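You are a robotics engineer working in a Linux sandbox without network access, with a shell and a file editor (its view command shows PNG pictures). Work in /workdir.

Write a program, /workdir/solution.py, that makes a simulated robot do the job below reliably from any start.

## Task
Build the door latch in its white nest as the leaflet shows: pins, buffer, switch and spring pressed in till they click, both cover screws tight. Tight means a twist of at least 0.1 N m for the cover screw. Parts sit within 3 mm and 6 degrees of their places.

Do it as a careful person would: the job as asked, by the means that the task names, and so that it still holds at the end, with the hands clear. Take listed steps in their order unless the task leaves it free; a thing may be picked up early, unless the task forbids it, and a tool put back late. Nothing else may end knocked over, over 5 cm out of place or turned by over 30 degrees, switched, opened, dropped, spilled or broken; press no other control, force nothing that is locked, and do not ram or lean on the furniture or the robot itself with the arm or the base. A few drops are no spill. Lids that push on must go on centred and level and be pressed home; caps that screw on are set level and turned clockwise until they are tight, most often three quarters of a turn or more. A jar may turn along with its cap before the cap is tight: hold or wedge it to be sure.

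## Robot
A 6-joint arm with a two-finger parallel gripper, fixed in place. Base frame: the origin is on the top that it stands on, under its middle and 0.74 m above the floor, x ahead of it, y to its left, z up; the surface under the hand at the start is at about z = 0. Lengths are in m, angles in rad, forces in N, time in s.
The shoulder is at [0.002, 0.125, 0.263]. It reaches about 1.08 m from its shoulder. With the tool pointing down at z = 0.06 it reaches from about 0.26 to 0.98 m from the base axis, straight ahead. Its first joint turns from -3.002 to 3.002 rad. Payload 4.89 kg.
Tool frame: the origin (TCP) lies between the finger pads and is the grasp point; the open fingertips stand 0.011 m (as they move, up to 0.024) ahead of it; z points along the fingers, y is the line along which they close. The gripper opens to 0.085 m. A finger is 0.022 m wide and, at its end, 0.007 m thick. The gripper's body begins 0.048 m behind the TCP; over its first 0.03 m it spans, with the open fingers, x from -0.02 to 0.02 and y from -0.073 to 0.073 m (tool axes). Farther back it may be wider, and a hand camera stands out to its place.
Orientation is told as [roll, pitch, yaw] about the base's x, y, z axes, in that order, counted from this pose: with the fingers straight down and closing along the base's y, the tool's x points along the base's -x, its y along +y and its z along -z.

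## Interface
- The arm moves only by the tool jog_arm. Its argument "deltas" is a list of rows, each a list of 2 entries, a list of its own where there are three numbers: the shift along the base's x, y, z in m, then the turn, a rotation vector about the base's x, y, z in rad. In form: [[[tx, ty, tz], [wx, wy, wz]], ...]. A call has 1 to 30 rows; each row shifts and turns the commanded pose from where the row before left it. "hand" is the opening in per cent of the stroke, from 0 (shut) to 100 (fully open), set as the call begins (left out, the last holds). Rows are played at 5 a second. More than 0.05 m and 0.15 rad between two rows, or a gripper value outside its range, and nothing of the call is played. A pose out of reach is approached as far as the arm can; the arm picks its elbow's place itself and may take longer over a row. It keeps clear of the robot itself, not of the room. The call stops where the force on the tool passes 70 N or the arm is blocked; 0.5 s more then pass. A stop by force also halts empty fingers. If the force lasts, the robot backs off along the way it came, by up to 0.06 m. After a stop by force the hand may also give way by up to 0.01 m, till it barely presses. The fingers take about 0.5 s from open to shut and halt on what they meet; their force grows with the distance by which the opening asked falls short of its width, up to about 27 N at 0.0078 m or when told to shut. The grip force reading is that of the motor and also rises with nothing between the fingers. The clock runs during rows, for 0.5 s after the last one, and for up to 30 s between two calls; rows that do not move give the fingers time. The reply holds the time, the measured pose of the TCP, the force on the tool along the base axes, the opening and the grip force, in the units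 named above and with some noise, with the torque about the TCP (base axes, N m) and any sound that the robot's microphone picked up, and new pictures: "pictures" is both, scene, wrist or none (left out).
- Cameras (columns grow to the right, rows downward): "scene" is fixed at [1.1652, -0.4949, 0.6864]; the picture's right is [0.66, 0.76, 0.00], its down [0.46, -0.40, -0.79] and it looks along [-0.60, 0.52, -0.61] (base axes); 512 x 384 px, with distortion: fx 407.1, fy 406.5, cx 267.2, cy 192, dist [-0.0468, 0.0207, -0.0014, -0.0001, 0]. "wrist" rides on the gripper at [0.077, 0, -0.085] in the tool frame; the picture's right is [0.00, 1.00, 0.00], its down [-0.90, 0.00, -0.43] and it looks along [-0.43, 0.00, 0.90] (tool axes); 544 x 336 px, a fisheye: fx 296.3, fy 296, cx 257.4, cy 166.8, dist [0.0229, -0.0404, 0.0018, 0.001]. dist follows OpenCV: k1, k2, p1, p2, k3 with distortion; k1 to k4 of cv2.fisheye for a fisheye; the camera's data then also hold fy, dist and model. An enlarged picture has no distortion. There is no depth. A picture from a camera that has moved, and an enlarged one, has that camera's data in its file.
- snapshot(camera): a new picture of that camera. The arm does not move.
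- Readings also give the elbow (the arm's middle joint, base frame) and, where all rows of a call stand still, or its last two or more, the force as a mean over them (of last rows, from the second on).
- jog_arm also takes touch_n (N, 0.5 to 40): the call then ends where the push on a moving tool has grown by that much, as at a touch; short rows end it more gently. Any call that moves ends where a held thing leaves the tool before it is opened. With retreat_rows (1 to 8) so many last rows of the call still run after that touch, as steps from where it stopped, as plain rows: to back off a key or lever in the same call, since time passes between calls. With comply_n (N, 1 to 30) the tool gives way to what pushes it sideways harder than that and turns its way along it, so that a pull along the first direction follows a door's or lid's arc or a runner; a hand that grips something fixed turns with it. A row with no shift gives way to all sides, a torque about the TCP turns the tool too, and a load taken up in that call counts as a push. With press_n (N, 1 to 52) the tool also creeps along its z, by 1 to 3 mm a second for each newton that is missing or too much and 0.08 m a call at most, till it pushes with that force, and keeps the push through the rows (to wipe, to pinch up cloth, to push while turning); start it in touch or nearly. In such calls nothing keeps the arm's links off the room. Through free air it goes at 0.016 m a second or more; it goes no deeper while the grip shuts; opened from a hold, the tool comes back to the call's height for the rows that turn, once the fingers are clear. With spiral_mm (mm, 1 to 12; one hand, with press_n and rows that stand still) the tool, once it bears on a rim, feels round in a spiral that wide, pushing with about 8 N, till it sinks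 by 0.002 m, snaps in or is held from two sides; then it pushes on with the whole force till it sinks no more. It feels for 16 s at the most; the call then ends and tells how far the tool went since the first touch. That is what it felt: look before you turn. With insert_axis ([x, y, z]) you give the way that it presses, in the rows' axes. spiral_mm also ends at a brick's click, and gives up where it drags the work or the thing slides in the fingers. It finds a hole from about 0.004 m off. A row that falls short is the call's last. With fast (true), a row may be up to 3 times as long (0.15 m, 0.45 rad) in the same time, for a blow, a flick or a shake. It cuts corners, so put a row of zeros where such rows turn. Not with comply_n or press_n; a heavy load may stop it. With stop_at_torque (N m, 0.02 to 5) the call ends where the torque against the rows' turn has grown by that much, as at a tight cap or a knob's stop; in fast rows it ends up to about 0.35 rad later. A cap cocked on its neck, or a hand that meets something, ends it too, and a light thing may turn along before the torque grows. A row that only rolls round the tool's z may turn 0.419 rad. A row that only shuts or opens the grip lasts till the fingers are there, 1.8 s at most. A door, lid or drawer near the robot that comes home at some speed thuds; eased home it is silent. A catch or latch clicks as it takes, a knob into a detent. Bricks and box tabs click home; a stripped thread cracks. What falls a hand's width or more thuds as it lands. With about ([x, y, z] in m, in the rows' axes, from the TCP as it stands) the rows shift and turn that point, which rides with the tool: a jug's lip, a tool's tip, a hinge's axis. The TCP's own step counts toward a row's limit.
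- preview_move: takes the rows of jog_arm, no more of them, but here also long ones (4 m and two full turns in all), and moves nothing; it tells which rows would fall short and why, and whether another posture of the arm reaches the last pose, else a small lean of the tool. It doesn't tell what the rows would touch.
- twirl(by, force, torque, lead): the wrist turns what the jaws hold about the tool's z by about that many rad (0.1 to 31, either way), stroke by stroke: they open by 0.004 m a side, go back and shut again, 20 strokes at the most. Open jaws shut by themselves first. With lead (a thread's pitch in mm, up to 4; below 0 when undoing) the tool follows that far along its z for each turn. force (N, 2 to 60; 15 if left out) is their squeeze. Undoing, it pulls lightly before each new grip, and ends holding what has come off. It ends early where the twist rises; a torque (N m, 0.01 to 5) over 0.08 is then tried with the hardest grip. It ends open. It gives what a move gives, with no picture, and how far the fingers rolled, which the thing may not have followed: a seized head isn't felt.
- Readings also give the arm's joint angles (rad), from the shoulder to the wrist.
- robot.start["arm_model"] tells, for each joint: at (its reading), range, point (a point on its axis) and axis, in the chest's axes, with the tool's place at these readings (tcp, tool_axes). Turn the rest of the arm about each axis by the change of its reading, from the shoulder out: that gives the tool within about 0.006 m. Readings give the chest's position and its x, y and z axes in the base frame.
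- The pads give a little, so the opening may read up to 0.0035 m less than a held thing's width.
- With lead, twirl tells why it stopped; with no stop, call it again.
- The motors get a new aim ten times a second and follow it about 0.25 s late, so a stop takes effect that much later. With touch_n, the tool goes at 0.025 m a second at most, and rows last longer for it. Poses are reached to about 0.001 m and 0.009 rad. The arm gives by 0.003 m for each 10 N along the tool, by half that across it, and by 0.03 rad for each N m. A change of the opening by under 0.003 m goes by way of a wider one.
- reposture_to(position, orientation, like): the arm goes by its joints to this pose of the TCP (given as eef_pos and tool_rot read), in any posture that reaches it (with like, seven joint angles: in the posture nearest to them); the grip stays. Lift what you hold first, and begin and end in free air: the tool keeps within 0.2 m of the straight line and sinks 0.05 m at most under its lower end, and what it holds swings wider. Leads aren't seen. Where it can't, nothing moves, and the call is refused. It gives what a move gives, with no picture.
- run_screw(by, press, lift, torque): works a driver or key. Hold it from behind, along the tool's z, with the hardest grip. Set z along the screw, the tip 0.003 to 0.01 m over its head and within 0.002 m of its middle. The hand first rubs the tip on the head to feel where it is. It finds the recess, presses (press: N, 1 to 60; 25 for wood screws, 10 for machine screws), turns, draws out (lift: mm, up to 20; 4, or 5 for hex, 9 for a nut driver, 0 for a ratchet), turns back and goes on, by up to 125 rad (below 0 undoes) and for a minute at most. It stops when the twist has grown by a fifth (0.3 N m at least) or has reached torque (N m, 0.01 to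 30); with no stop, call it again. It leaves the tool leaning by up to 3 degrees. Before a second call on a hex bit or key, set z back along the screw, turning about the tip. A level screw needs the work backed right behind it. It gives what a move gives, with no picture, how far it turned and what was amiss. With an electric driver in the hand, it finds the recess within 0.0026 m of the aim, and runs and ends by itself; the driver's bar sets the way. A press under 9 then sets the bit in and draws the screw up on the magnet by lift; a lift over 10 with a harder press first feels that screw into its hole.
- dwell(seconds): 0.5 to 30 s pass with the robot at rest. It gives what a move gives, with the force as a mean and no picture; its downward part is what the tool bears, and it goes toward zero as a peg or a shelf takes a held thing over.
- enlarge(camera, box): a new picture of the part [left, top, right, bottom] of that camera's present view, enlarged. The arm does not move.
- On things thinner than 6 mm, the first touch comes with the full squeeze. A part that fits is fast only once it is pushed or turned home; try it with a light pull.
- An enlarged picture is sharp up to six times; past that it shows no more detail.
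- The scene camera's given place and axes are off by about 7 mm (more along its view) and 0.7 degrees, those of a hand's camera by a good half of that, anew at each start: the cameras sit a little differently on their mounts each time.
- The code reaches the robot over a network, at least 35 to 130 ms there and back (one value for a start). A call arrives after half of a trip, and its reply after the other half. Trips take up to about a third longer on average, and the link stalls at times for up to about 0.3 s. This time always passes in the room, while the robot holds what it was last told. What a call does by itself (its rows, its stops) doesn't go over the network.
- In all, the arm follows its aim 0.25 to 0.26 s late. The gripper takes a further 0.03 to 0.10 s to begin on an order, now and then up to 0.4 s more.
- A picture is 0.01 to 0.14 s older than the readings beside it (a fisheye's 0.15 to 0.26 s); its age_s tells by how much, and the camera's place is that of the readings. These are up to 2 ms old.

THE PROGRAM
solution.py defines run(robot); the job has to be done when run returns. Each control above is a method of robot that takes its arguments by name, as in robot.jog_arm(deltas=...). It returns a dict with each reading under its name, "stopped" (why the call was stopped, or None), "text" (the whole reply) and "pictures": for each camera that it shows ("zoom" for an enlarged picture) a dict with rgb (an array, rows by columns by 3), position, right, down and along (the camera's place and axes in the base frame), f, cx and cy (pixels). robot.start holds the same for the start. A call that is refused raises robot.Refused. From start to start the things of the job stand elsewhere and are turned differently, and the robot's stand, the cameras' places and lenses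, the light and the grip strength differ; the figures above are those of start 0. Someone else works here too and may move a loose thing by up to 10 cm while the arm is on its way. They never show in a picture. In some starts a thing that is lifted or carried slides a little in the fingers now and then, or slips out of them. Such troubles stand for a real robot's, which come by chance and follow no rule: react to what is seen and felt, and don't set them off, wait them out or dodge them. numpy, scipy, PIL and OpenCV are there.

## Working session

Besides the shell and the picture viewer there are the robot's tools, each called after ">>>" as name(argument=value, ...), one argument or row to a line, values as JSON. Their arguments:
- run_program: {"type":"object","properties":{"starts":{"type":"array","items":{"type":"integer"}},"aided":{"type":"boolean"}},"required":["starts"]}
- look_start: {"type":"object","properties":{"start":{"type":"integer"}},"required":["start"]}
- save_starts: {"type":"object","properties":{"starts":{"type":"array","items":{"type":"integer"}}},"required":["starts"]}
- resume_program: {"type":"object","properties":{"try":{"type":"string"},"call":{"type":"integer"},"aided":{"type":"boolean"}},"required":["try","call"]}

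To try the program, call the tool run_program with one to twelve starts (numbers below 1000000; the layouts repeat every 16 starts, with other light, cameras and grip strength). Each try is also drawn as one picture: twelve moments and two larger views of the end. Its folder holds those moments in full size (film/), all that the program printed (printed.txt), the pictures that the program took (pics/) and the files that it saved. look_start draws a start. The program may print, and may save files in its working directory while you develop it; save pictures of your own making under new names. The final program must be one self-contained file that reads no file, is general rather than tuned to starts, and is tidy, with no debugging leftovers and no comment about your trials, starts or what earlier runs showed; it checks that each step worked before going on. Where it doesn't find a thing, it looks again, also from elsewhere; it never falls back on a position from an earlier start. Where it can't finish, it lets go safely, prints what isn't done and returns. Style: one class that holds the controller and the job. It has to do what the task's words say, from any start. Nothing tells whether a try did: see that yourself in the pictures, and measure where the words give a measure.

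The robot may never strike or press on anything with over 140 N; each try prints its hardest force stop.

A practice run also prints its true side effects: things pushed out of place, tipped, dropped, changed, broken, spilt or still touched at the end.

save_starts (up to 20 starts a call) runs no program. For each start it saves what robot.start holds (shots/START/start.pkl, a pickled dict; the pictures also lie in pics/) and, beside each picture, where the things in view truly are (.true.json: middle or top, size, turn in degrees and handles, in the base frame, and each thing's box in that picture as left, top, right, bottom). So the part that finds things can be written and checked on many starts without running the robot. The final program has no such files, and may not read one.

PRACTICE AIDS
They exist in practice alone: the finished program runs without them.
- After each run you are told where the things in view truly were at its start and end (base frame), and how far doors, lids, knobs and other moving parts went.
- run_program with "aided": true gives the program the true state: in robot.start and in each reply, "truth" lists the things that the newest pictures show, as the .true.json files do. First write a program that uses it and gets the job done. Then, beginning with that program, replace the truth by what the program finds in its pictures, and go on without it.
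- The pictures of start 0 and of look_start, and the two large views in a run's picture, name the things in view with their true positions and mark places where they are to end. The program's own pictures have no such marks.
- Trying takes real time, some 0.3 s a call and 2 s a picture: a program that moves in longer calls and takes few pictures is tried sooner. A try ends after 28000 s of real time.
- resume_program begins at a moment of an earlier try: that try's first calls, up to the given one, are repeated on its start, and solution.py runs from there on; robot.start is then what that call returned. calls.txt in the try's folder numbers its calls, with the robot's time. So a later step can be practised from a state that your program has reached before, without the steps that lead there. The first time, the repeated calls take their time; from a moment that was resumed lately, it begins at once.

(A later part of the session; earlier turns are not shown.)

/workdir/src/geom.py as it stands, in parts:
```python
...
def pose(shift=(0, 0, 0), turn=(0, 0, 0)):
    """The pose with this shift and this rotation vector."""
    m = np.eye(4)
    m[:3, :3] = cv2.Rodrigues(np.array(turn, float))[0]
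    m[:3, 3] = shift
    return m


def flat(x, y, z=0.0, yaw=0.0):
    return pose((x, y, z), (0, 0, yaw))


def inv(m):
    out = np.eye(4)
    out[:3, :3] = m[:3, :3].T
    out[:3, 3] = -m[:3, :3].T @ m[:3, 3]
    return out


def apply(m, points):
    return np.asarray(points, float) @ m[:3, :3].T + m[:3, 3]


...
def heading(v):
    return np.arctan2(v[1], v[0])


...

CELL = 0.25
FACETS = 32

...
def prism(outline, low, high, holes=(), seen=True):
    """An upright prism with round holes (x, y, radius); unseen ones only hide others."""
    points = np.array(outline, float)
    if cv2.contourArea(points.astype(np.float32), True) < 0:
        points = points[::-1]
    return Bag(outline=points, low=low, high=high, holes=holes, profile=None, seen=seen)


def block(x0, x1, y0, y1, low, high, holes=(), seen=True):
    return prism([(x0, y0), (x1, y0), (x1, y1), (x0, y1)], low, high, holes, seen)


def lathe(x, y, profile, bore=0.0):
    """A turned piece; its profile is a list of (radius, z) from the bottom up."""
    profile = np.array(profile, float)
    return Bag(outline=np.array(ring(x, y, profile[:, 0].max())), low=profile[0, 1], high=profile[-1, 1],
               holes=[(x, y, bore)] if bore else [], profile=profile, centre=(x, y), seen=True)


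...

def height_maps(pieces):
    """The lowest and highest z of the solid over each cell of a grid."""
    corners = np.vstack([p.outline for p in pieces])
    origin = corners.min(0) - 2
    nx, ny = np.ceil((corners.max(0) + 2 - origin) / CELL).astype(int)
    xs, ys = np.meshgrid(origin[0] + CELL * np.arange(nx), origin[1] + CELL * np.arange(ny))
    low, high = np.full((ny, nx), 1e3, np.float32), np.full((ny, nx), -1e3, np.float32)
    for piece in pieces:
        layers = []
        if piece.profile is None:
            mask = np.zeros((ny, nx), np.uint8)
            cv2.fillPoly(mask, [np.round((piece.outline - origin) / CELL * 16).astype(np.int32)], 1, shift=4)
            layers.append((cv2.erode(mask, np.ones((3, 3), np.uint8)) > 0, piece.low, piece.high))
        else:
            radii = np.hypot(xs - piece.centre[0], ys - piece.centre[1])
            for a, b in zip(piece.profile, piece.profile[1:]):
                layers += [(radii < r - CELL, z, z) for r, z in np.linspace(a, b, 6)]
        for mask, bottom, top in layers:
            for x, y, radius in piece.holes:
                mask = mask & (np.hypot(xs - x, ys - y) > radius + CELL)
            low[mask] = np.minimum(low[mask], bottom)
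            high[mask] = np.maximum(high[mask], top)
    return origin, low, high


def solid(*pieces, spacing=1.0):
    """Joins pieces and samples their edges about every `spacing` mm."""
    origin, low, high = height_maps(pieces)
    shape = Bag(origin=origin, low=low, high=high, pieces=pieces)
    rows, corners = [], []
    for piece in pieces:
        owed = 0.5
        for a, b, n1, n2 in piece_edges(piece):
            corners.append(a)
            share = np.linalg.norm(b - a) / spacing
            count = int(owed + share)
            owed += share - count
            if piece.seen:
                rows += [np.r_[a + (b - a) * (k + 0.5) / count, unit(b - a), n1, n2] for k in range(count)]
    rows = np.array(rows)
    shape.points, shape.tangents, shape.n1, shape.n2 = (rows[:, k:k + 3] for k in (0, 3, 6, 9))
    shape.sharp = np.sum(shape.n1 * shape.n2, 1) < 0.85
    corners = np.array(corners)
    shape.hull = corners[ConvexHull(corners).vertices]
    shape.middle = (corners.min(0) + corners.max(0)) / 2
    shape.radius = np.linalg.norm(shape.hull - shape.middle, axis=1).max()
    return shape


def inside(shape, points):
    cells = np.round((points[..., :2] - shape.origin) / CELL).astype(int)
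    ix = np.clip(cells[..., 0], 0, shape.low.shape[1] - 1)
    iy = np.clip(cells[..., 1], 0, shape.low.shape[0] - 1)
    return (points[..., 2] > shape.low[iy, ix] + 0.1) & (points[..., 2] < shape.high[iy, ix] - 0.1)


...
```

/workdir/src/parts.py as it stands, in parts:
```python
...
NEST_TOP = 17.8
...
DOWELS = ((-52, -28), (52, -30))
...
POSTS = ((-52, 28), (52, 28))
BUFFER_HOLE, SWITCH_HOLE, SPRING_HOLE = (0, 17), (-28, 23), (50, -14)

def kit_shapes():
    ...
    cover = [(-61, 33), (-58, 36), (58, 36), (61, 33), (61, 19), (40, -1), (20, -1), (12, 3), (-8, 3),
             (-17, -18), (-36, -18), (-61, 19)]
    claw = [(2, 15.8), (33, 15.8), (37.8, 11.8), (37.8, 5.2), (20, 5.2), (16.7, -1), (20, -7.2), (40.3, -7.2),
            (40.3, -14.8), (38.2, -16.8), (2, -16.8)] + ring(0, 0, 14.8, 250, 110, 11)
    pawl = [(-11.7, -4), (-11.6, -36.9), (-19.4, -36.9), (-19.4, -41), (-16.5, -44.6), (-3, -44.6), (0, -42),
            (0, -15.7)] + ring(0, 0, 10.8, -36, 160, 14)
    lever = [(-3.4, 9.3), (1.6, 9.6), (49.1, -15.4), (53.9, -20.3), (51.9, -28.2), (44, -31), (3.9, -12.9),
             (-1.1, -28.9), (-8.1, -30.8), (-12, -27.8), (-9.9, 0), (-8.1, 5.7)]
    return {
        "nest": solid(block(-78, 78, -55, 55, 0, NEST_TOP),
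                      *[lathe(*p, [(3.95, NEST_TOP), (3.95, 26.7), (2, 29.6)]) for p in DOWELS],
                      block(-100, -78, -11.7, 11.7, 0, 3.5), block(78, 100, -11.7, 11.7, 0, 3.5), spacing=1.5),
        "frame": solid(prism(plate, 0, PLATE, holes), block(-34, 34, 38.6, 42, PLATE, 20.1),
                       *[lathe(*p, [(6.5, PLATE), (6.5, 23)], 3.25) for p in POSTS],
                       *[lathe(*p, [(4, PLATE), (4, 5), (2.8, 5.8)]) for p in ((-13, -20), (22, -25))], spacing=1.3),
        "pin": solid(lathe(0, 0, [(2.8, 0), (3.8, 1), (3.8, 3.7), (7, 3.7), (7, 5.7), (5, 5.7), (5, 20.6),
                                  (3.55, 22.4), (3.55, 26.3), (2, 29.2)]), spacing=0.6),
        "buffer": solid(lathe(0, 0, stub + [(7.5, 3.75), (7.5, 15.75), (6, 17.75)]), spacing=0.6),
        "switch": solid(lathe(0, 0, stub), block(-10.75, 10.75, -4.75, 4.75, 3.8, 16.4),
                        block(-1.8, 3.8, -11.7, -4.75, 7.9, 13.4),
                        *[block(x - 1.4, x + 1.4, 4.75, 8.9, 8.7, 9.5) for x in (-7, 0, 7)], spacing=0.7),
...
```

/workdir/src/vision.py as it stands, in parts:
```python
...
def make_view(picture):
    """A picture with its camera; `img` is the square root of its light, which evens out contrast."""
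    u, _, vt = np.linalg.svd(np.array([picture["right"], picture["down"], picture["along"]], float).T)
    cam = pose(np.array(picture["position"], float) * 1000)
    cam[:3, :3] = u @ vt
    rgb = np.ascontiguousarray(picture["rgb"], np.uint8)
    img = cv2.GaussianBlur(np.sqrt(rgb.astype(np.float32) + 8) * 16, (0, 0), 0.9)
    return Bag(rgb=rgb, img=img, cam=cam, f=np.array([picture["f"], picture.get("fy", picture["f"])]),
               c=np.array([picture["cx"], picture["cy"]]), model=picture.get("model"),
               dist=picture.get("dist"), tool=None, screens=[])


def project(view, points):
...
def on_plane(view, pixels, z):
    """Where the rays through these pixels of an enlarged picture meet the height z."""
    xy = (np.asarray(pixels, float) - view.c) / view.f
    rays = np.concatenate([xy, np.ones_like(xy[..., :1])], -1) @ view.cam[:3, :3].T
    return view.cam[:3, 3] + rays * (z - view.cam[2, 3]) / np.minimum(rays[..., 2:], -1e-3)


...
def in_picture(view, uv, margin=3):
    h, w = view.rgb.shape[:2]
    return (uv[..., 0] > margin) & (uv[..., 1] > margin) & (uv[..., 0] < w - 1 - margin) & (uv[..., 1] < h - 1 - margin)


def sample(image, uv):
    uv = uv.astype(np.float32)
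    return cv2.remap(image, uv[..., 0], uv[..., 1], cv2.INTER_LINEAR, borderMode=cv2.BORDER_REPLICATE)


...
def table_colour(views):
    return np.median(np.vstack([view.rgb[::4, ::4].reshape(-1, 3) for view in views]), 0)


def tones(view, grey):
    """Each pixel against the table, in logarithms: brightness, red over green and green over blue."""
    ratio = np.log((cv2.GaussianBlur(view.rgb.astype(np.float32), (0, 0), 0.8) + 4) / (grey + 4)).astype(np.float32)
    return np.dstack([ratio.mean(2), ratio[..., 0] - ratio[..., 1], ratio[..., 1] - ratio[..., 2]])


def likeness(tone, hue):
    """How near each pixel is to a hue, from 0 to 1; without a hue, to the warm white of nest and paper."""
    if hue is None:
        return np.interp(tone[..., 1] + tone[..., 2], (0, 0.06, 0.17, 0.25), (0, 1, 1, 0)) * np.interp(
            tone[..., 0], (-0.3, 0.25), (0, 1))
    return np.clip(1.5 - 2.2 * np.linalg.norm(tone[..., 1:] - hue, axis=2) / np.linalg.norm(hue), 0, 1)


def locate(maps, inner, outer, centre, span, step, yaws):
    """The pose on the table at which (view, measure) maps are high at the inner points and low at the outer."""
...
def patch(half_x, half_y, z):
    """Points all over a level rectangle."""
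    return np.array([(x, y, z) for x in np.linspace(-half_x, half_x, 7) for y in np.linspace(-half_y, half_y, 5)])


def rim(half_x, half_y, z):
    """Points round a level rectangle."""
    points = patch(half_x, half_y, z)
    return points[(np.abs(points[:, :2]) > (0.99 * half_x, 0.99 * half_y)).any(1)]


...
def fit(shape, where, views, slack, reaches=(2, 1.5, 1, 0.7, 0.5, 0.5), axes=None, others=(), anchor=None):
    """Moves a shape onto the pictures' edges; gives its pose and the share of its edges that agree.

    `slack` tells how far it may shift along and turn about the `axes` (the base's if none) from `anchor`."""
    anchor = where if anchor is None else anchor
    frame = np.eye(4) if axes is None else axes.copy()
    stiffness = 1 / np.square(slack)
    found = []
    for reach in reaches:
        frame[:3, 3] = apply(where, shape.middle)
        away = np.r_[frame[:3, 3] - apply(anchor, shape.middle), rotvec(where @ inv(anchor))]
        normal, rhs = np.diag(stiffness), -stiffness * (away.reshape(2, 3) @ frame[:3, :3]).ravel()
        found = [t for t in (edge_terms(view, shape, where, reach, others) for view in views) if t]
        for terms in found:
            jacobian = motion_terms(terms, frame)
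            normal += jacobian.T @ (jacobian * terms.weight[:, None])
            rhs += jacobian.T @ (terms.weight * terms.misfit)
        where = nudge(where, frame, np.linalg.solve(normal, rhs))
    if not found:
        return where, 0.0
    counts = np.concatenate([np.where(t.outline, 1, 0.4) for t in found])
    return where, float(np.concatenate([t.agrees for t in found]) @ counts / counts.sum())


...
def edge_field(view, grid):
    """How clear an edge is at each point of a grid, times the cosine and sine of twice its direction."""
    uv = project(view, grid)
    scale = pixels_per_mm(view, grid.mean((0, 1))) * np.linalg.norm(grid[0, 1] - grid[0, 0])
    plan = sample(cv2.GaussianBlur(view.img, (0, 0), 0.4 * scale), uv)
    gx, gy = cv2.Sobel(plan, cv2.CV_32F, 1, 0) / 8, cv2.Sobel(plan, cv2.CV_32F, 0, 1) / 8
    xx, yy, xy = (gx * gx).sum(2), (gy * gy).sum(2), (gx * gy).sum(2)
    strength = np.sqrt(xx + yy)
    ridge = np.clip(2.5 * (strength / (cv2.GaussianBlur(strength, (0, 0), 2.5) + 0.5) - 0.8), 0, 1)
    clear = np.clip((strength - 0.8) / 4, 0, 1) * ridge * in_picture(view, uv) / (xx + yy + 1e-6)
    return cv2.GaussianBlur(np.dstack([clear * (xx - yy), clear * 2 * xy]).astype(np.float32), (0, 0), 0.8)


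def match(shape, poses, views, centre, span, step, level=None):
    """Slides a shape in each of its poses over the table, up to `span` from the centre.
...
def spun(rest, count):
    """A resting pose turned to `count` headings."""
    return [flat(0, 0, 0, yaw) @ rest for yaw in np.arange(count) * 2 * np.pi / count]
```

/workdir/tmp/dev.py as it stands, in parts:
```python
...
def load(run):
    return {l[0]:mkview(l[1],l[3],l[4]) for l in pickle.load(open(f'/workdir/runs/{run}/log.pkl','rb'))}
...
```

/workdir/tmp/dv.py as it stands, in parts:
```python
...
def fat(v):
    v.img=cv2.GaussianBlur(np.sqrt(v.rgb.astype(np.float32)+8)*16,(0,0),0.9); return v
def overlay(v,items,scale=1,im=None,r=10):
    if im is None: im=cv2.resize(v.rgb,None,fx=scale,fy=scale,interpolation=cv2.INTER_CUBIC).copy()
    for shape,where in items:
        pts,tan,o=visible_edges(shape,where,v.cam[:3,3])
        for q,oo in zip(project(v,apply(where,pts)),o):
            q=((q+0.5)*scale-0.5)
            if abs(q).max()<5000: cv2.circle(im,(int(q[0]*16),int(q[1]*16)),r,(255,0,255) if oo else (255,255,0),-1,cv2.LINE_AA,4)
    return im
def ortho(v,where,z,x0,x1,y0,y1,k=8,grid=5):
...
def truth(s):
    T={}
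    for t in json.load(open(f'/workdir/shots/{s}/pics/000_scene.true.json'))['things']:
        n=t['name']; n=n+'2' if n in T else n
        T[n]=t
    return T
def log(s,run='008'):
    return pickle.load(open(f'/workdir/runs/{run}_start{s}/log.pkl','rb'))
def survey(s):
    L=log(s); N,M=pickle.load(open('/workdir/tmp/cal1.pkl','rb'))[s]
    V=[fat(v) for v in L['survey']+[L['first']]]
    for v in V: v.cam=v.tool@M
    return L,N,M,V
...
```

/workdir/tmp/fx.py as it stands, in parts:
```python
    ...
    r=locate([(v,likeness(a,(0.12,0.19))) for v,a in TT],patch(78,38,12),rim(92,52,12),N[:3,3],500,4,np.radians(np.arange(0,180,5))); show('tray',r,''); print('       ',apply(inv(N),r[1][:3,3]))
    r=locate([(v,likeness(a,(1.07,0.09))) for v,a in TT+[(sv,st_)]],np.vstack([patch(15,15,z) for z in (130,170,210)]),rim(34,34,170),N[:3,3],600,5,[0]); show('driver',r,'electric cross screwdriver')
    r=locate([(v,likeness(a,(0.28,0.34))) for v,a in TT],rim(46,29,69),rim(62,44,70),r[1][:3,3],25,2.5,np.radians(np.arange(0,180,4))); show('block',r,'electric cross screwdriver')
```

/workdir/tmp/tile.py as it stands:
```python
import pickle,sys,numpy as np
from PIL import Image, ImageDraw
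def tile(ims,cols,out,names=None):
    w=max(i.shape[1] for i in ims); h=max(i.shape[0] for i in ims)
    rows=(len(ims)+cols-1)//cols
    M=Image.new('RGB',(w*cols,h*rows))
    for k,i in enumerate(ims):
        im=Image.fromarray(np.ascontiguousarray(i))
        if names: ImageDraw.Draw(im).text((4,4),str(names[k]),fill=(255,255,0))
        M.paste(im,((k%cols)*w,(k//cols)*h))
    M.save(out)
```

```bash
cd /workdir && python3 - <<'EOF'
s=open('src/geom.py').read()
s=s.replace('''def height_maps(pieces):''','''def height_maps(pieces, cell):''')
s=s.replace('''    nx, ny = np.ceil((corners.max(0) + 2 - origin) / CELL).astype(int)
    xs, ys = np.meshgrid(origin[0] + CELL * np.arange(nx), origin[1] + CELL * np.arange(ny))''','''    nx, ny = np.ceil((corners.max(0) + 2 + cell - origin) / cell).astype(int)
    xs, ys = np.meshgrid(origin[0] + cell * np.arange(nx), origin[1] + cell * np.arange(ny))''')
s=s.replace('(piece.outline - origin) / CELL','(piece.outline - origin) / cell').replace('r - CELL','r - cell').replace('radius + CELL','radius + cell')
s=s.replace('''    origin, low, high = height_maps(pieces)
    shape = Bag(origin=origin, low=low, high=high, pieces=pieces)
    rows, corners = [], []''','''    cell = max(0.25, spacing / 6)
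    origin, low, high = height_maps(pieces, cell)
    shape = Bag(origin=origin, cell=cell, low=low, high=high, pieces=pieces)
    rows, corners = [], []''')
s=s.replace('''    shape.radius = np.linalg.norm(shape.hull - shape.middle, axis=1).max()
''','''    shape.radius = np.linalg.norm(shape.hull - shape.middle, axis=1).max()
    stride = int(2.5 * spacing / cell)
    iy, ix = np.argwhere(high[::stride, ::stride] > -1).T * stride
    faces = [np.column_stack([origin + cell * np.column_stack([ix, iy]), level[iy, ix]]) for level in (low, high)]
    cloud = np.vstack([shape.points, *faces])
    shape.cloud = cloud[np.unique(np.floor(cloud / (1.5 * spacing)), axis=0, return_index=True)[1]]
''')
s=s.replace("(points[..., :2] - shape.origin) / CELL","(points[..., :2] - shape.origin) / shape.cell").replace("CELL = 0.25\n","")
open('src/geom.py','w').write(s)
s=open('src/parts.py').read()
s=s.replace('''    return {
        "nest": solid(block(-78, 78, -55, 55, 0, NEST_TOP),
                      *[lathe(*p, [(3.95, NEST_TOP), (3.95, 26.7), (2, 29.6)]) for p in DOWELS],
                      block(-100, -78, -11.7, 11.7, 0, 3.5), block(78, 100, -11.7, 11.7, 0, 3.5), spacing=1.5),
''','''
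    def tabs(x):
        return [piece for side in (-1, 1) for piece in (
            block(*sorted((side * x, side * (x + 22))), -11.7, 11.7, 0, 3.5),
            lathe(side * (x + 12), 0, [(4.7, 3.5), (4.7, 6.5)]))]

    return {
        "nest": solid(block(-78, 78, -55, 55, 0, NEST_TOP), *tabs(78),
                      *[lathe(*p, [(3.95, NEST_TOP), (3.95, 26.7), (2, 29.6)]) for p in DOWELS], spacing=1.5),
        "tray": solid(block(-84, 84, -44, 44, 0, TRAY_TOP, TRAY_HOLES), *tabs(84),
                      *[lathe(*p, [(4.5, TRAY_TOP), (4.5, BUSH_TOP)], 3.2) for p in BUSHES], spacing=1.5),
        "driver": solid(block(-52.5, 52.5, -35, 35, 0, 70), block(-21, 21, -21, 21, 100, 226),
                        block(-16, 16, -32, 32, 70, 114, seen=False), spacing=4),
        "leaflet": solid(prism([(-96.5, 0), (96.5, 0), (38.5, 265)], -210, 210), spacing=5),
''')
s=s.replace('''BUFFER_HOLE, SWITCH_HOLE''','''TRAY_TOP, BUSH_TOP = 12, 25
TRAY_HOLES = ((-64, 23, 4.4), (-64, -23, 4.4), (-20, 23, 3.6), (-20, -23, 3.6), (36, -23, 3.6))
BUSHES = ((24, 23), (62, 23))
LEAFLET_UP = pose(turn=np.full(3, 2 * np.pi / 3 / np.sqrt(3)))
BUFFER_HOLE, SWITCH_HOLE''',1)
open('src/parts.py','w').write(s)
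EOF
cat > tmp/fx2.py <<'EOF'
import sys,time; sys.path.insert(0,'tmp')
from dv import *
t=time.time(); S=kit_shapes(); print(time.time()-t,{k:len(s.cloud) for k,s in S.items()})
def sheet(half,low,levels):
    return np.array([(x,-96.5+z*135/265,z) for z in levels for x in (-half,half)]+[(x,-96.5+low*135/265,max(low,0)) for x in np.linspace(-half,half,14)])
out={}
for s in (0,1,2,3,4,5,6,8,9,10,13,14):
    L,N,M,V=survey(s); sv=make_view(L['start']['pictures']['scene']); st_=tones(sv,table_colour([sv]))
    T=truth(s); g=table_colour(V); TT=[(v,tones(v,g)) for v in V]; yaw=heading(N[:3,0]); F={'nest':N}
    r=locate([(v,likeness(a,None)) for v,a in TT+[(sv,st_)]],sheet(203,8,(40,80,120,160,200,240)),sheet(222,-24,(40,80,120,160,200,240)),N[:3,3],600,5,yaw+np.radians(np.arange(-40,41,2)))
    F['leaflet'],a1=fit(S['leaflet'],r[1]@LEAFLET_UP,V,(15,15,1e-3,1e-5,1e-5,0.05),(12,8,5,3,2))
    r=locate([(v,likeness(a,(0.12,0.19))) for v,a in TT],patch(78,38,12),rim(92,52,12),N[:3,3],500,4,np.radians(np.arange(0,180,5)))
    F['tray'],a2=max((fit(S['tray'],r[1]@flat(0,0,0,a),V,(9,9,3,1e-5,1e-5,0.1),(8,6,4,3,2,1.5,1)) for a in (0,np.pi)),key=lambda x:x[1])
    r=locate([(v,likeness(a,(1.07,0.09))) for v,a in TT+[(sv,st_)]],np.vstack([patch(15,15,z) for z in (130,170,210)]),rim(34,34,170),N[:3,3],600,5,[0])
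    r=locate([(v,likeness(a,(0.28,0.34))) for v,a in TT],rim(46,29,69),rim(62,44,70),r[1][:3,3],25,2.5,np.radians(np.arange(0,180,4)))
    F['driver'],a3=fit(S['driver'],r[1],V,(9,9,1e-3,1e-5,1e-5,0.1),(10,8,6,4,3,2))
    print(s,[(k,(inv(N)@w)[:3,3].round(1).tolist()) for k,w in F.items() if k!='nest'],np.round([a1,a2,a3],2),[np.array(T[k]['centre'][:2])*1000-F[n][:2,3] for k,n in (('leaflet','leaflet'),('electric cross screwdriver','driver')) if k in T])
    out[s]=F
    if s==2: tile([overlay(v,[(S[k],w) for k,w in F.items()]) for v in V[1:5]],4,'tmp/a.png')
pickle.dump(out,open('tmp/fx.pkl','wb'))
EOF
python3 tmp/fx2.py
```

```text
0.5568110942840576 {'nest': 3363, 'tray': 3375, 'driver': 408, 'leaflet': 671, 'frame': 3489, 'pin': 1292, 'buffer': 906, 'switch': 542, 'spring': 417, 'claw': 1212, 'pawl': 745, 'lever': 1142, 'cover': 1269, 'screw': 881}
0 [('leaflet', [39.9, 326.8, -0.0]), ('tray', [235.0, -49.3, 1.0]), ('driver', [324.7, 148.3, -0.0])] [0.95 0.55 0.54] [array([ 0.23, -1.7 ])]
1 [('leaflet', [49.4, 332.8, -0.0]), ('tray', [234.5, -51.0, 0.8]), ('driver', [312.6, 119.6, -0.0])] [0.9  0.54 0.54] []
2 [('leaflet', [-33.8, 311.0, -0.0]), ('tray', [235.0, -50.5, 1.8]), ('driver', [314.4, 96.3, -0.0])] [0.88 0.59 0.63] [array([ 0.36, -1.81]), array([-1.13, -0.57])]
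3 [('leaflet', [68.2, 333.7, -0.0]), ('tray', [235.1, -49.6, 0.8]), ('driver', [218.5, 144.8, -0.0])] [0.89 0.61 0.4 ] [array([-8.59, -2.8 ])]
4 [('leaflet', [73.7, 307.0, -0.0]), ('tray', [234.2, -51.6, 2.4]), ('driver', [356.6, 72.9, -0.0])] [0.7  0.44 0.55] [array([ 1.36, -1.56]), array([ 1.07, -1.17])]
5 [('leaflet', [-59.5, 338.8, -0.0]), ('tray', [235.2, -48.1, 0.6]), ('driver', [340.5, 132.7, -0.0])] [0.77 0.58 0.5 ] [array([-1.19, -1.14]), array([-0.33, -0.93])]
6 [('leaflet', [173.7, 299.0, -0.0]), ('tray', [235.2, -49.5, 1.7]), ('driver', [283.6, 130.5, -0.0])] [0.4  0.55 0.38] []
8 [('leaflet', [0.3, 368.0, -0.0]), ('tray', [235.1, -47.5, -0.4]), ('driver', [281.7, 152.3, -0.0])] [0.58 0.56 0.57] [array([ 0.78, -1.39])]
9 [('leaflet', [4.8, 335.1, -0.0]), ('tray', [233.7, -52.8, 2.5]), ('driver', [235.3, 116.0, -0.0])] [0.42 0.43 0.34] [array([ 6.05, -0.43])]
10 [('leaflet', [12.9, 336.2, -0.0]), ('tray', [235.1, -49.6, 1.0]), ('driver', [218.7, 156.2, -0.0])] [0.87 0.65 0.58] [array([ 1.36, -2.07])]
13 [('leaflet', [76.2, 351.5, -0.0]), ('tray', [234.8, -51.3, 0.3]), ('driver', [216.2, 59.1, -0.0])] [0.74 0.53 0.27] []
14 [('leaflet', [48.6, 277.1, -0.0]), ('tray', [234.3, -51.2, 0.7]), ('driver', [319.7, 102.4, -0.0])] [0.51 0.54 0.39] []
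```

View /workdir/tmp/a.png

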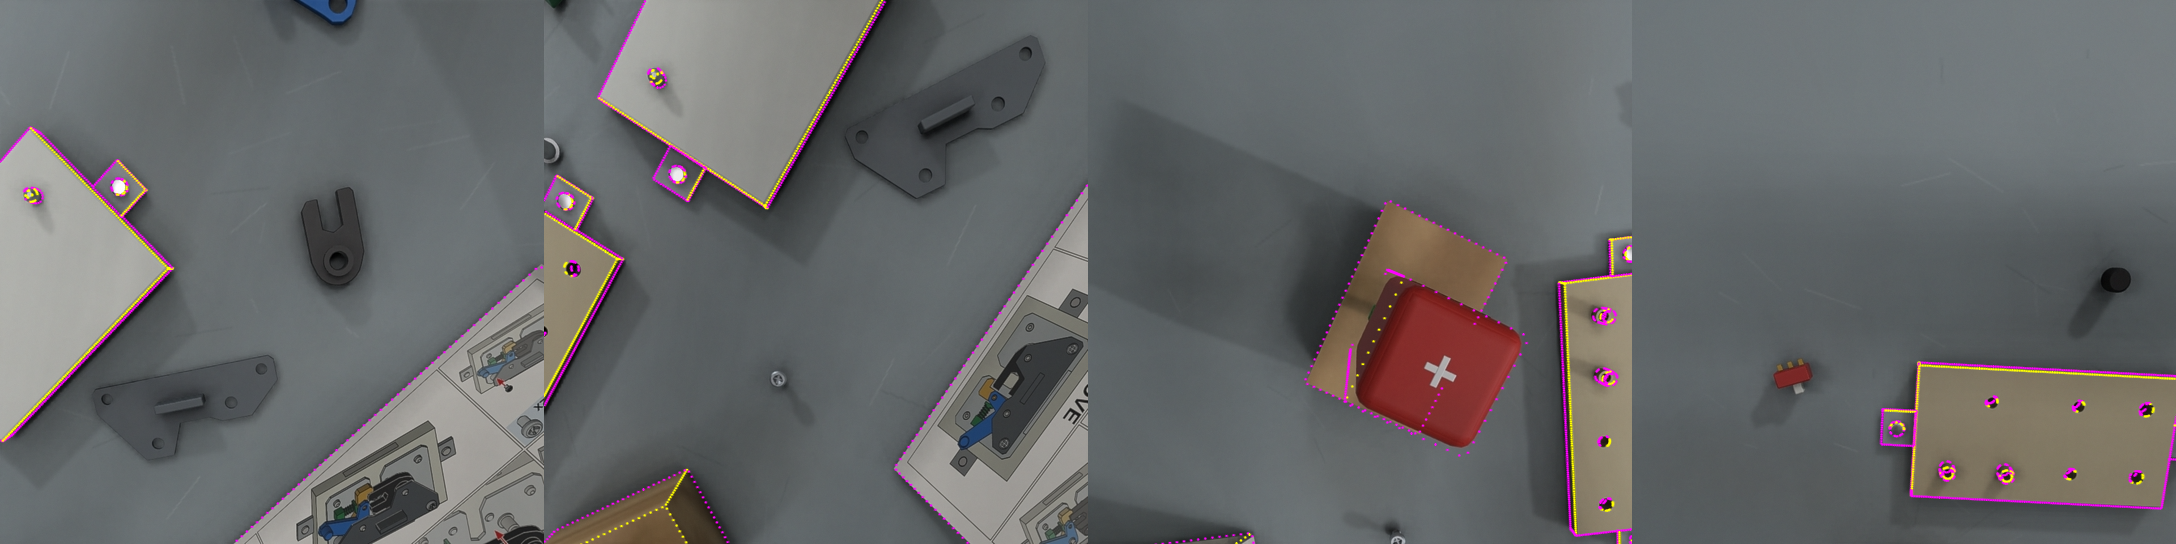

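```bash
cd /workdir && python3 - <<'EOF'
import sys; sys.path.insert(0,'tmp')
from dv import *
ims=[]
for s,k in ((1,7),(2,7),(5,7),(8,4)):
    L,N,M,V=survey(s); v=V[k]; v.rgb=np.clip(255*(v.rgb/255.)**0.5,0,255).astype(np.uint8)
    ims.append(ortho(v,np.eye(4),100,-20,240,-160,160,2,10)); print(v.cam[:3,3])
tile(ims,4,'tmp/a.png')
B=solid(block(-150,160,-120,120,78,100),spacing=3); ims=[]
for s in (1,4,9,10):
    sv=make_view(pickle.load(open(f'shots/{s}/start.pkl','rb'))['pictures']['scene']); sv.rgb=np.clip(255*(sv.rgb/255.)**0.5,0,255).astype(np.uint8)
    ims.append(overlay(sv,[(B,np.eye(4))],2)[:520,:540])
tile(ims,4,'tmp/b.png')
EOF
```

```text
[342.4    7.26 401.63]
[380.64 124.01 400.28]
[ 139.49 -343.35  406.87]
[ 353.61 -257.61  440.93]
```

View /workdir/tmp/a.png

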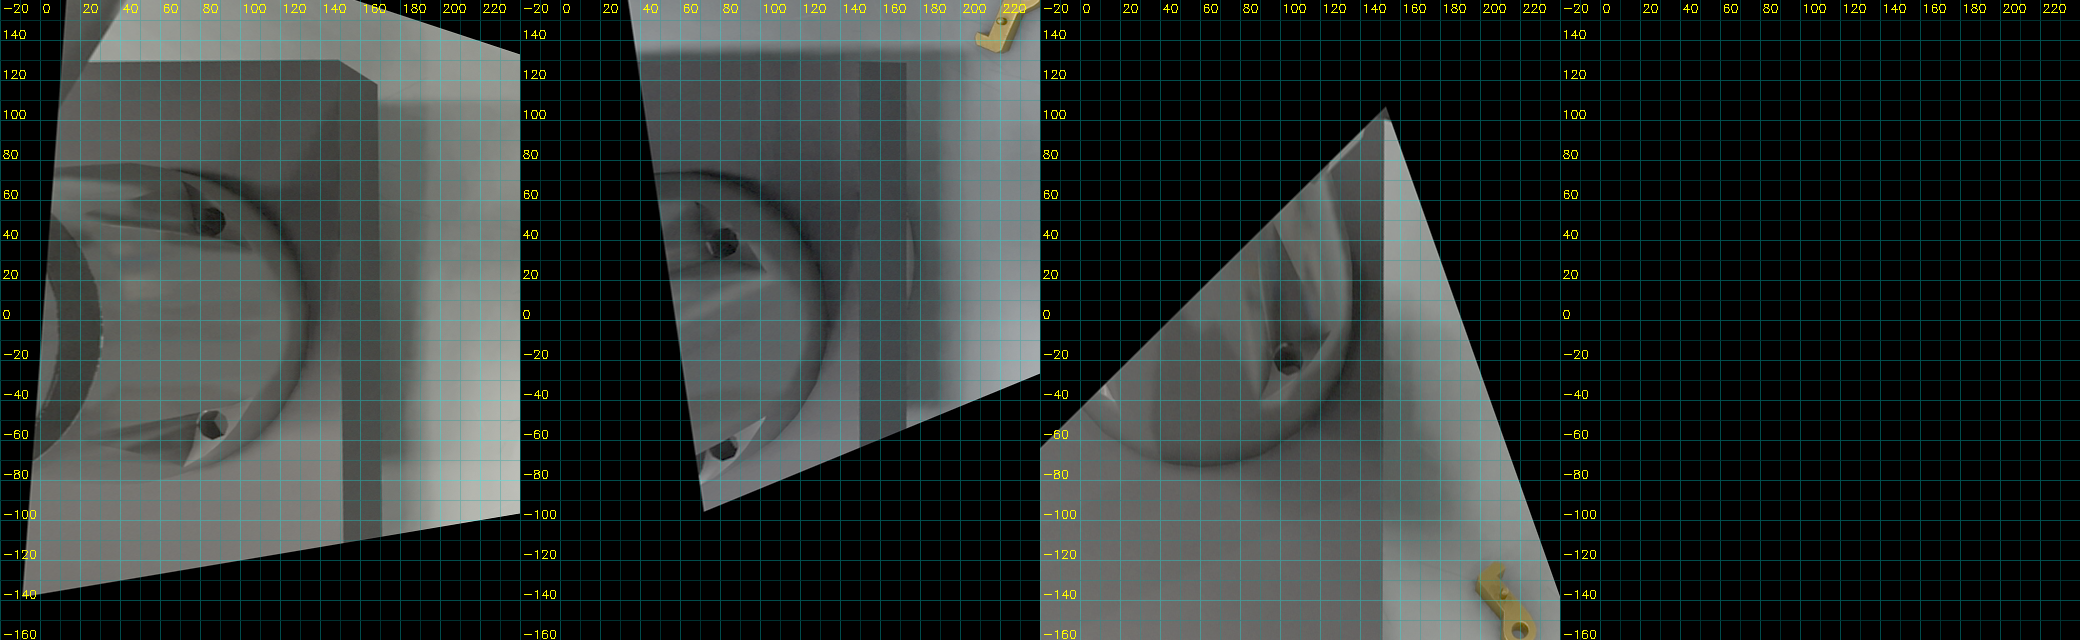

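View /workdir/tmp/b.png

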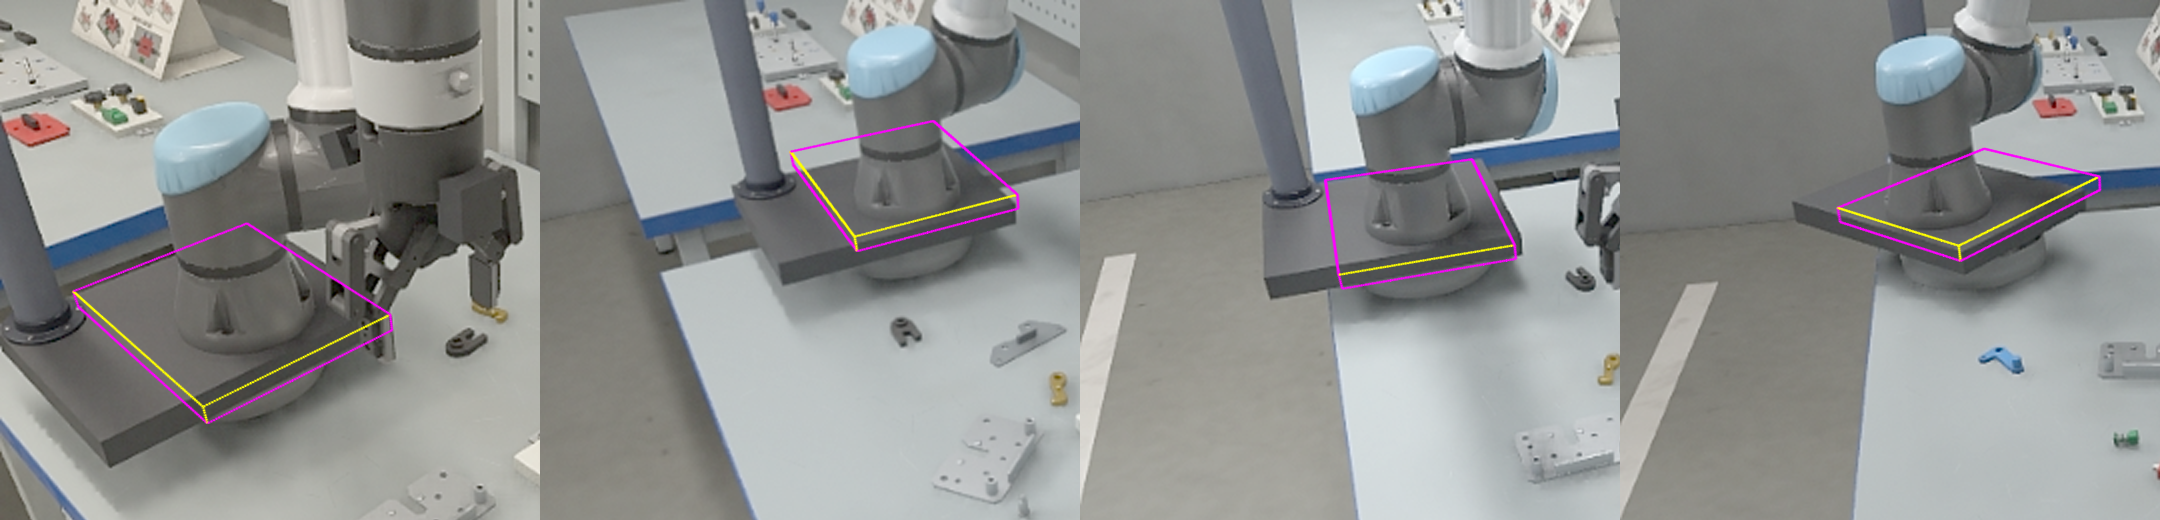

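```bash
cd /workdir && python3 - <<'EOF'
s=open('src/parts.py').read()
s=s.replace("TRAY_TOP, BUSH_TOP = 12, 25","TRAY_TOP, BUSH_TOP = 14, 26")
s=s.replace('''        "leaflet": solid(''','''        "stand": solid(block(-150, 150, -300, 130, 0, 100), lathe(60, 0, [(76, 100), (60, 330)]), spacing=6),
        "leaflet": solid(''')
open('src/parts.py','w').write(s)
s=open('src/vision.py').read()
s=s.replace("* ridge * in_picture(view, uv) /","* ridge * in_picture(view, uv) * sample(view.free, uv) /")
s=s.replace('dist=picture.get("dist"), tool=None, screens=[])','dist=picture.get("dist"), tool=None, screens=[], free=np.ones(rgb.shape[:2], np.float32))')
s+='''

def silhouette(view, shape, where, margin):
    """The pixels that a shape covers, and those within `margin` mm of it."""
    mask = np.zeros(view.rgb.shape[:2], np.uint8)
    for piece in shape.pieces:
        low, high = (apply(where, np.column_stack([piece.outline, np.full(len(piece.outline), z)]))
                     for z in (piece.low, piece.high))
        depth = apply(inv(view.cam), np.vstack([low, high]))[:, 2]
        if depth.max() > 30:
            low, high = (np.clip(project(view, p), -20000, 20000).round().astype(np.int32) for p in (low, high))
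            for face in [low, high, *np.stack([low, np.roll(low, 1, 0), np.roll(high, 1, 0), high], 1)]:
                cv2.fillPoly(mask, [face], 1)
    scale = view.f[0] / np.linalg.norm(apply(where, shape.middle) - view.cam[:3, 3])
    return cv2.distanceTransform(1 - mask, cv2.DIST_L2, 3) <= margin * scale


def busyness(view):
    """How much fine detail there is round each pixel; soft shadows have little."""
    scale = view.f[0] / view.cam[2, 3]
    light = np.log(view.rgb.astype(np.float32).mean(2) + 20)
    detail = cv2.GaussianBlur(light, (0, 0), 0.7 * scale) - cv2.GaussianBlur(light, (0, 0), 1.8 * scale)
    return np.abs(detail)
'''
open('src/vision.py','w').write(s)
s=open('tmp/dv.py').read()
s=s.replace("(0,0),0.9); return v","(0,0),0.9); v.free=np.ones(v.rgb.shape[:2],np.float32); return v")
open('tmp/dv.py','w').write(s)
EOF
python3 tmp/fx2.py | cut -c1-150 && cat > tmp/det.py <<'EOF'
import sys,time; sys.path.insert(0,'tmp')
from dv import *
S=kit_shapes(); FX=pickle.load(open('tmp/fx.pkl','rb')); out={}
NM={'frame':'latch frame','cover':'latch cover','claw':'latch claw','pawl':'latch pawl','lever':'release lever'}
for s in (0,1,2,3,4,5,6,8,9,10,13,14):
    L,N,M,V=survey(s); F=FX[s]; F['stand']=np.eye(4); T=truth(s); t=time.time()
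    for v in V:
        v.free=1-np.any([silhouette(v,S[k],w,{'nest':1.5,'tray':1.5}.get(k,6)) for k,w in F.items()],0).astype(np.float32)
    line=''
    for k,level in (('frame',3.9),('cover',2.8),('claw',9.85),('pawl',9.85),('lever',5.75)):
        c=[]
        for v in V:
            centre=on_plane(v,(272,272),0)
            c.append(match(S[k],spun(np.eye(4),int(S[k].radius*1.6)),[v],centre,210,1.5,level)[0])
        c.sort(key=lambda x:-x[0])
        r=[(fit(S[k],w,V,(3,3,1e-3,1e-5,1e-5,0.1),(3,2,1.5,1)),a) for a,w in c[:4]]
        (w,ag),a=max(r,key=lambda x:x[0][1]); F[k]=w
        far=[x for x in c if np.linalg.norm(x[1][:2,3]-w[:2,3])>30]
        err=np.linalg.norm(apply(w,S[k].middle)[:2]-np.array(T[NM[k]]['centre'][:2])*1000) if NM[k] in T else -1
        line+=f' {k} m{a:.2f}/{far[0][0]:.2f} a{ag:.2f} e{err:.0f} |'
    print(s,line,round(time.time()-t,1)); out[s]=F
pickle.dump(out,open('tmp/det.pkl','wb'))
EOF
python3 tmp/det.py
```

```text
0.5707049369812012 {'nest': 3363, 'tray': 3401, 'driver': 408, 'stand': 2274, 'leaflet': 671, 'frame': 3489, 'pin': 1292, 'buffer': 906, 'switch': 542
0 [('leaflet', [39.9, 326.8, -0.0]), ('tray', [234.9, -49.3, -0.9]), ('driver', [324.7, 148.3, -0.0])] [0.95 0.62 0.54] [array([ 0.23, -1.7 ])]
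1 [('leaflet', [49.4, 332.8, -0.0]), ('tray', [234.7, -51.1, -0.3]), ('driver', [312.6, 119.6, -0.0])] [0.9  0.52 0.54] []
2 [('leaflet', [-33.8, 311.0, -0.0]), ('tray', [235.0, -50.7, 0.2]), ('driver', [314.4, 96.3, -0.0])] [0.88 0.57 0.63] [array([ 0.36, -1.81]), array([
3 [('leaflet', [68.2, 333.7, -0.0]), ('tray', [235.0, -49.6, -1.1]), ('driver', [218.5, 144.8, -0.0])] [0.89 0.65 0.4 ] [array([-8.59, -2.8 ])]
4 [('leaflet', [73.7, 307.0, -0.0]), ('tray', [234.2, -51.7, 1.5]), ('driver', [356.6, 72.9, -0.0])] [0.7  0.44 0.55] [array([ 1.36, -1.56]), array([ 
5 [('leaflet', [-59.5, 338.8, -0.0]), ('tray', [235.3, -48.2, -0.9]), ('driver', [340.5, 132.7, -0.0])] [0.77 0.59 0.5 ] [array([-1.19, -1.14]), array
6 [('leaflet', [173.7, 299.0, -0.0]), ('tray', [235.1, -49.5, 0.0]), ('driver', [283.6, 130.5, -0.0])] [0.4  0.52 0.38] []
8 [('leaflet', [0.3, 368.0, -0.0]), ('tray', [235.2, -47.6, -1.6]), ('driver', [281.7, 152.3, -0.0])] [0.58 0.57 0.57] [array([ 0.78, -1.39])]
9 [('leaflet', [4.8, 335.1, -0.0]), ('tray', [233.8, -52.9, 1.7]), ('driver', [235.3, 116.0, -0.0])] [0.42 0.43 0.34] [array([ 6.05, -0.43])]
10 [('leaflet', [12.9, 336.2, -0.0]), ('tray', [235.0, -49.7, -0.6]), ('driver', [218.7, 156.2, -0.0])] [0.87 0.65 0.58] [array([ 1.36, -2.07])]
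13 [('leaflet', [76.2, 351.5, -0.0]), ('tray', [234.7, -51.4, -0.9]), ('driver', [216.2, 59.1, -0.0])] [0.74 0.53 0.27] []
14 [('leaflet', [48.6, 277.1, -0.0]), ('tray', [234.8, -51.2, -0.8]), ('driver', [319.7, 102.4, -0.0])] [0.51 0.56 0.39] []
0  frame m0.57/0.27 a0.91 e0 | cover m0.35/0.27 a0.79 e1 | claw m0.45/0.33 a0.80 e0 | pawl m0.53/0.38 a0.77 e1 | lever m0.60/0.27 a0.76 e0 | 31.0
1  frame m0.56/0.25 a0.68 e1 | cover m0.47/0.24 a0.77 e2 | claw m0.29/0.30 a0.50 e1 | pawl m0.63/0.37 a0.55 e2 | lever m0.54/0.32 a0.78 e1 | 30.4
2  frame m0.28/0.23 a0.88 e0 | cover m0.38/0.22 a0.81 e1 | claw m0.44/0.32 a0.87 e1 | pawl m0.65/0.35 a0.78 e1 | lever m0.56/0.32 a0.78 e0 | 32.0
3  frame m0.57/0.23 a0.86 e1 | cover m0.52/0.25 a0.75 e0 | claw m0.53/0.31 a0.85 e1 | pawl m0.64/0.39 a0.94 e1 | lever m0.60/0.35 a0.85 e1 | 30.7
4  frame m0.60/0.26 a0.69 e0 | cover m0.48/0.28 a0.60 e2 | claw m0.42/0.33 a0.82 e1 | pawl m0.66/0.37 a0.57 e1 | lever m0.53/0.36 a0.66 e1 | 31.3
5  frame m0.58/0.20 a0.78 e1 | cover m0.45/0.22 a0.75 e1 | claw m0.46/0.29 a0.82 e1 | pawl m0.54/0.37 a0.77 e1 | lever m0.57/0.30 a0.75 e1 | 33.4
6  frame m0.59/0.22 a0.85 e0 | cover m0.52/0.23 a0.80 e1 | claw m0.46/0.32 a0.78 e1 | pawl m0.54/0.38 a0.81 e1 | lever m0.56/0.36 a0.85 e1 | 34.3
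8  frame m0.60/0.24 a0.66 e1 | cover m0.52/0.22 a0.66 e0 | claw m0.49/0.31 a0.82 e1 | pawl m0.66/0.32 a0.51 e1 | lever m0.57/0.35 a0.62 e2 | 33.6
9  frame m0.58/0.22 a0.56 e0 | cover m0.47/0.24 a0.60 e0 | claw m0.43/0.31 a0.72 e0 | pawl m0.51/0.33 a0.53 e1 | lever m0.66/0.29 a0.60 e2 | 34.7
10  frame m0.58/0.23 a0.74 e1 | cover m0.52/0.21 a0.77 e1 | claw m0.40/0.31 a0.84 e1 | pawl m0.44/0.30 a0.87 e1 | lever m0.46/0.36 a0.84 e0 | 34.9
13  frame m0.40/0.22 a0.74 e1 | cover m0.51/0.22 a0.86 e1 | claw m0.46/0.26 a0.61 e1 | pawl m0.62/0.35 a0.63 e1 | lever m0.62/0.31 a0.71 e1 | 33.0
14  frame m0.59/0.22 a0.66 e1 | cover m0.55/0.23 a0.70 e1 | claw m0.49/0.33 a0.57 e1 | pawl m0.54/0.40 a0.60 e2 | lever m0.62/0.24 a0.68 e1 | 33.1
```

```bash
cd /workdir && cat > tmp/det2.py <<'EOF'
import sys,time; sys.path.insert(0,'tmp')
from dv import *
S=kit_shapes(); FX=pickle.load(open('tmp/det.pkl','rb'))
def spots(v):
    scale=v.f[0]/v.cam[2,3]
    e=np.sqrt(cv2.GaussianBlur(busyness(v)**2*v.free,(0,0),3.5*scale))
    k=int(9*scale)*2+1
    peak=(e==cv2.dilate(e,cv2.getStructuringElement(cv2.MORPH_ELLIPSE,(k,k))))&(e>0.006)
    return [(e[i,j],on_plane(v,(j,i),10),(j,i)) for i,j in np.argwhere(peak)]
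ims=[]
for s in (0,1,2,3,4,5,6,8,9,10,13,14):
    L,N,M,V=survey(s); F=FX[s]; T=truth(s); g=table_colour(V)
    C=[]
    for v in V:
        v.free=1-np.any([silhouette(v,S[k],w,{'leaflet':8,'stand':12,'driver':8}.get(k,3.5)) for k,w in F.items()],0).astype(np.float32)
        v.free[-12:]=0
        tn=tones(v,g)
        for e,p,uv in spots(v):
            r=int(7*v.f[0]/v.cam[2,3]); sub=tn[max(uv[1]-r,0):uv[1]+r,max(uv[0]-r,0):uv[0]+r]
            C.append((e,p,likeness(sub,(0.85,0.03)).mean(),likeness(sub,(-0.48,0.27)).mean(),np.percentile(sub[...,0],25)-np.percentile(sub[...,0],90),np.percentile(sub[...,0],30),v,uv))
    C.sort(key=lambda c:-c[0]); K=[]
    for c in C:
        if all(np.linalg.norm(c[1]-k[1])>13 for k in K): K.append(c)
    line=''
    for c in K[:12]:
        d={n:np.linalg.norm(np.array(t['centre'][:2])*1000-c[1][:2]) for n,t in T.items() if 'centre' in t}; n=min(d,key=d.get)
        line+=f" {n.split()[-1] if d[n]<12 else '--'}:{c[0]*1000:.0f}"+(f"(r{c[2]:.1f})" if c[2]>0.03 else '')+(f"(g{c[3]:.1f})" if c[3]>0.03 else '')+(f"(d{c[5]:.1f})" if c[5]<-0.5 else '')
        j,i=c[7]; ims.append(cv2.resize(cv2.getRectSubPix(c[6].rgb,(64,64),(float(j),float(i))),None,fx=2,fy=2))
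    ims+=[ims[-1]*0]*(12-len(K[:12]))
    print(s,line)
tile(ims,12,'tmp/a.png')
EOF
python3 tmp/det2.py
```

```text
0  switch:137(r0.3)(d-0.5) pin:133 spring:108(g0.3) buffer:101(d-1.4) pin2:99 buffer:99(d-1.1) --:91 screw:89 switch:66(r0.3) --:44(d-0.7) --:43(d-0.7) --:42(d-0.7)
1  --:192(r0.4)(d-0.6) screw:155 buffer:146(d-0.8) spring:137(g0.3)(d-0.6) --:129(d-1.4) pin2:125 switch:115(r0.3) pin:112 screw2:110 --:106(d-1.4) --:58(d-0.8) --:57(g0.3)(d-0.5)
2  pin2:173 spring:170(g0.3)(d-0.6) buffer:139(d-1.0) screw:135 pin:131(d-0.6) buffer:123(d-1.6) screw2:106 switch:99(r0.3)(d-0.6) --:88(g0.3)(d-1.2) --:64(d-1.0) --:61(d-1.0) --:59(d-1.0)
3  switch:152(r0.3)(d-0.8) pin:144 switch:131(r0.3)(d-0.5) --:130 spring:123(g0.2)(d-0.6) buffer:113(d-0.9) pin2:91 screw:90 --:88(d-1.1) --:60(d-0.8) --:53 --:49
4  pin2:120 buffer:120(d-1.2) switch:119(r0.3)(d-0.6) spring:115(g0.2)(d-0.6) pin:112 screw2:108 screw:96 spring:81(g0.5)(d-1.0) switch:79(r0.3)(d-1.0) --:74(d-0.9) --:71(d-0.5) --:53(d-1.0)
5  switch:198(r0.3)(d-0.9) spring:151(g0.2)(d-0.8) pin:142 screw2:142 switch:139(r0.3) buffer:138(d-0.9) pin2:135 screw:126 spring:89(g0.4)(d-0.6) --:57(d-0.7) --:57(d-0.7) --:57(d-0.7)
6  pin:151 pin2:140 switch:126(r0.3)(d-0.5) buffer:124(d-1.2) screw2:118 screw:117 switch:117(r0.4)(d-0.5) buffer:102(d-0.6) spring:100(g0.3)(d-0.7) --:90 spring:62(g0.6) --:60
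8  spring:210(g0.2)(d-0.7) switch:180(r0.4)(d-0.8) switch:154(r0.3)(d-0.5) pin:144 pin2:142 --:142(d-1.4) --:141(d-1.3) buffer:136(d-1.3) --:136(d-0.7) --:133(d-1.4) screw2:132 --:125(d-1.3)
9  pin:156(d-0.6) switch:129(r0.2)(d-0.5) buffer:129(d-1.1) pin2:117(d-0.6) buffer:107(d-1.2) spring:107(g0.2) screw2:104 pin:101 screw:99 --:97 spring:96(g0.5)(d-1.0) --:91(d-0.5)
10  switch:234(r0.1)(d-1.3) spring:163(g0.3)(d-0.8) switch:123(r0.3) screw:123 buffer:121(d-1.3) pin:114 --:113(d-1.2) --:109(d-1.2) pin2:107 --:102(d-1.3) --:99(d-1.0) --:96(d-1.3)
13  pin:161 spring:143(g0.5)(d-0.7) --:125 buffer:124(d-1.3) --:122(g0.3)(d-0.9) buffer:121(d-1.1) pin2:120 screw:108 switch:102(r0.2) switch:69(r0.4) --:50 --:48(d-1.1)
14  spring:162(g0.3)(d-0.7) buffer:158(d-1.3) switch:147(r0.4) screw2:131 screw:119 pin:115 switch:106(r0.3) --:105 --:93 pin2:67(d-0.7) --:57(d-0.9) --:53(d-0.9)
```

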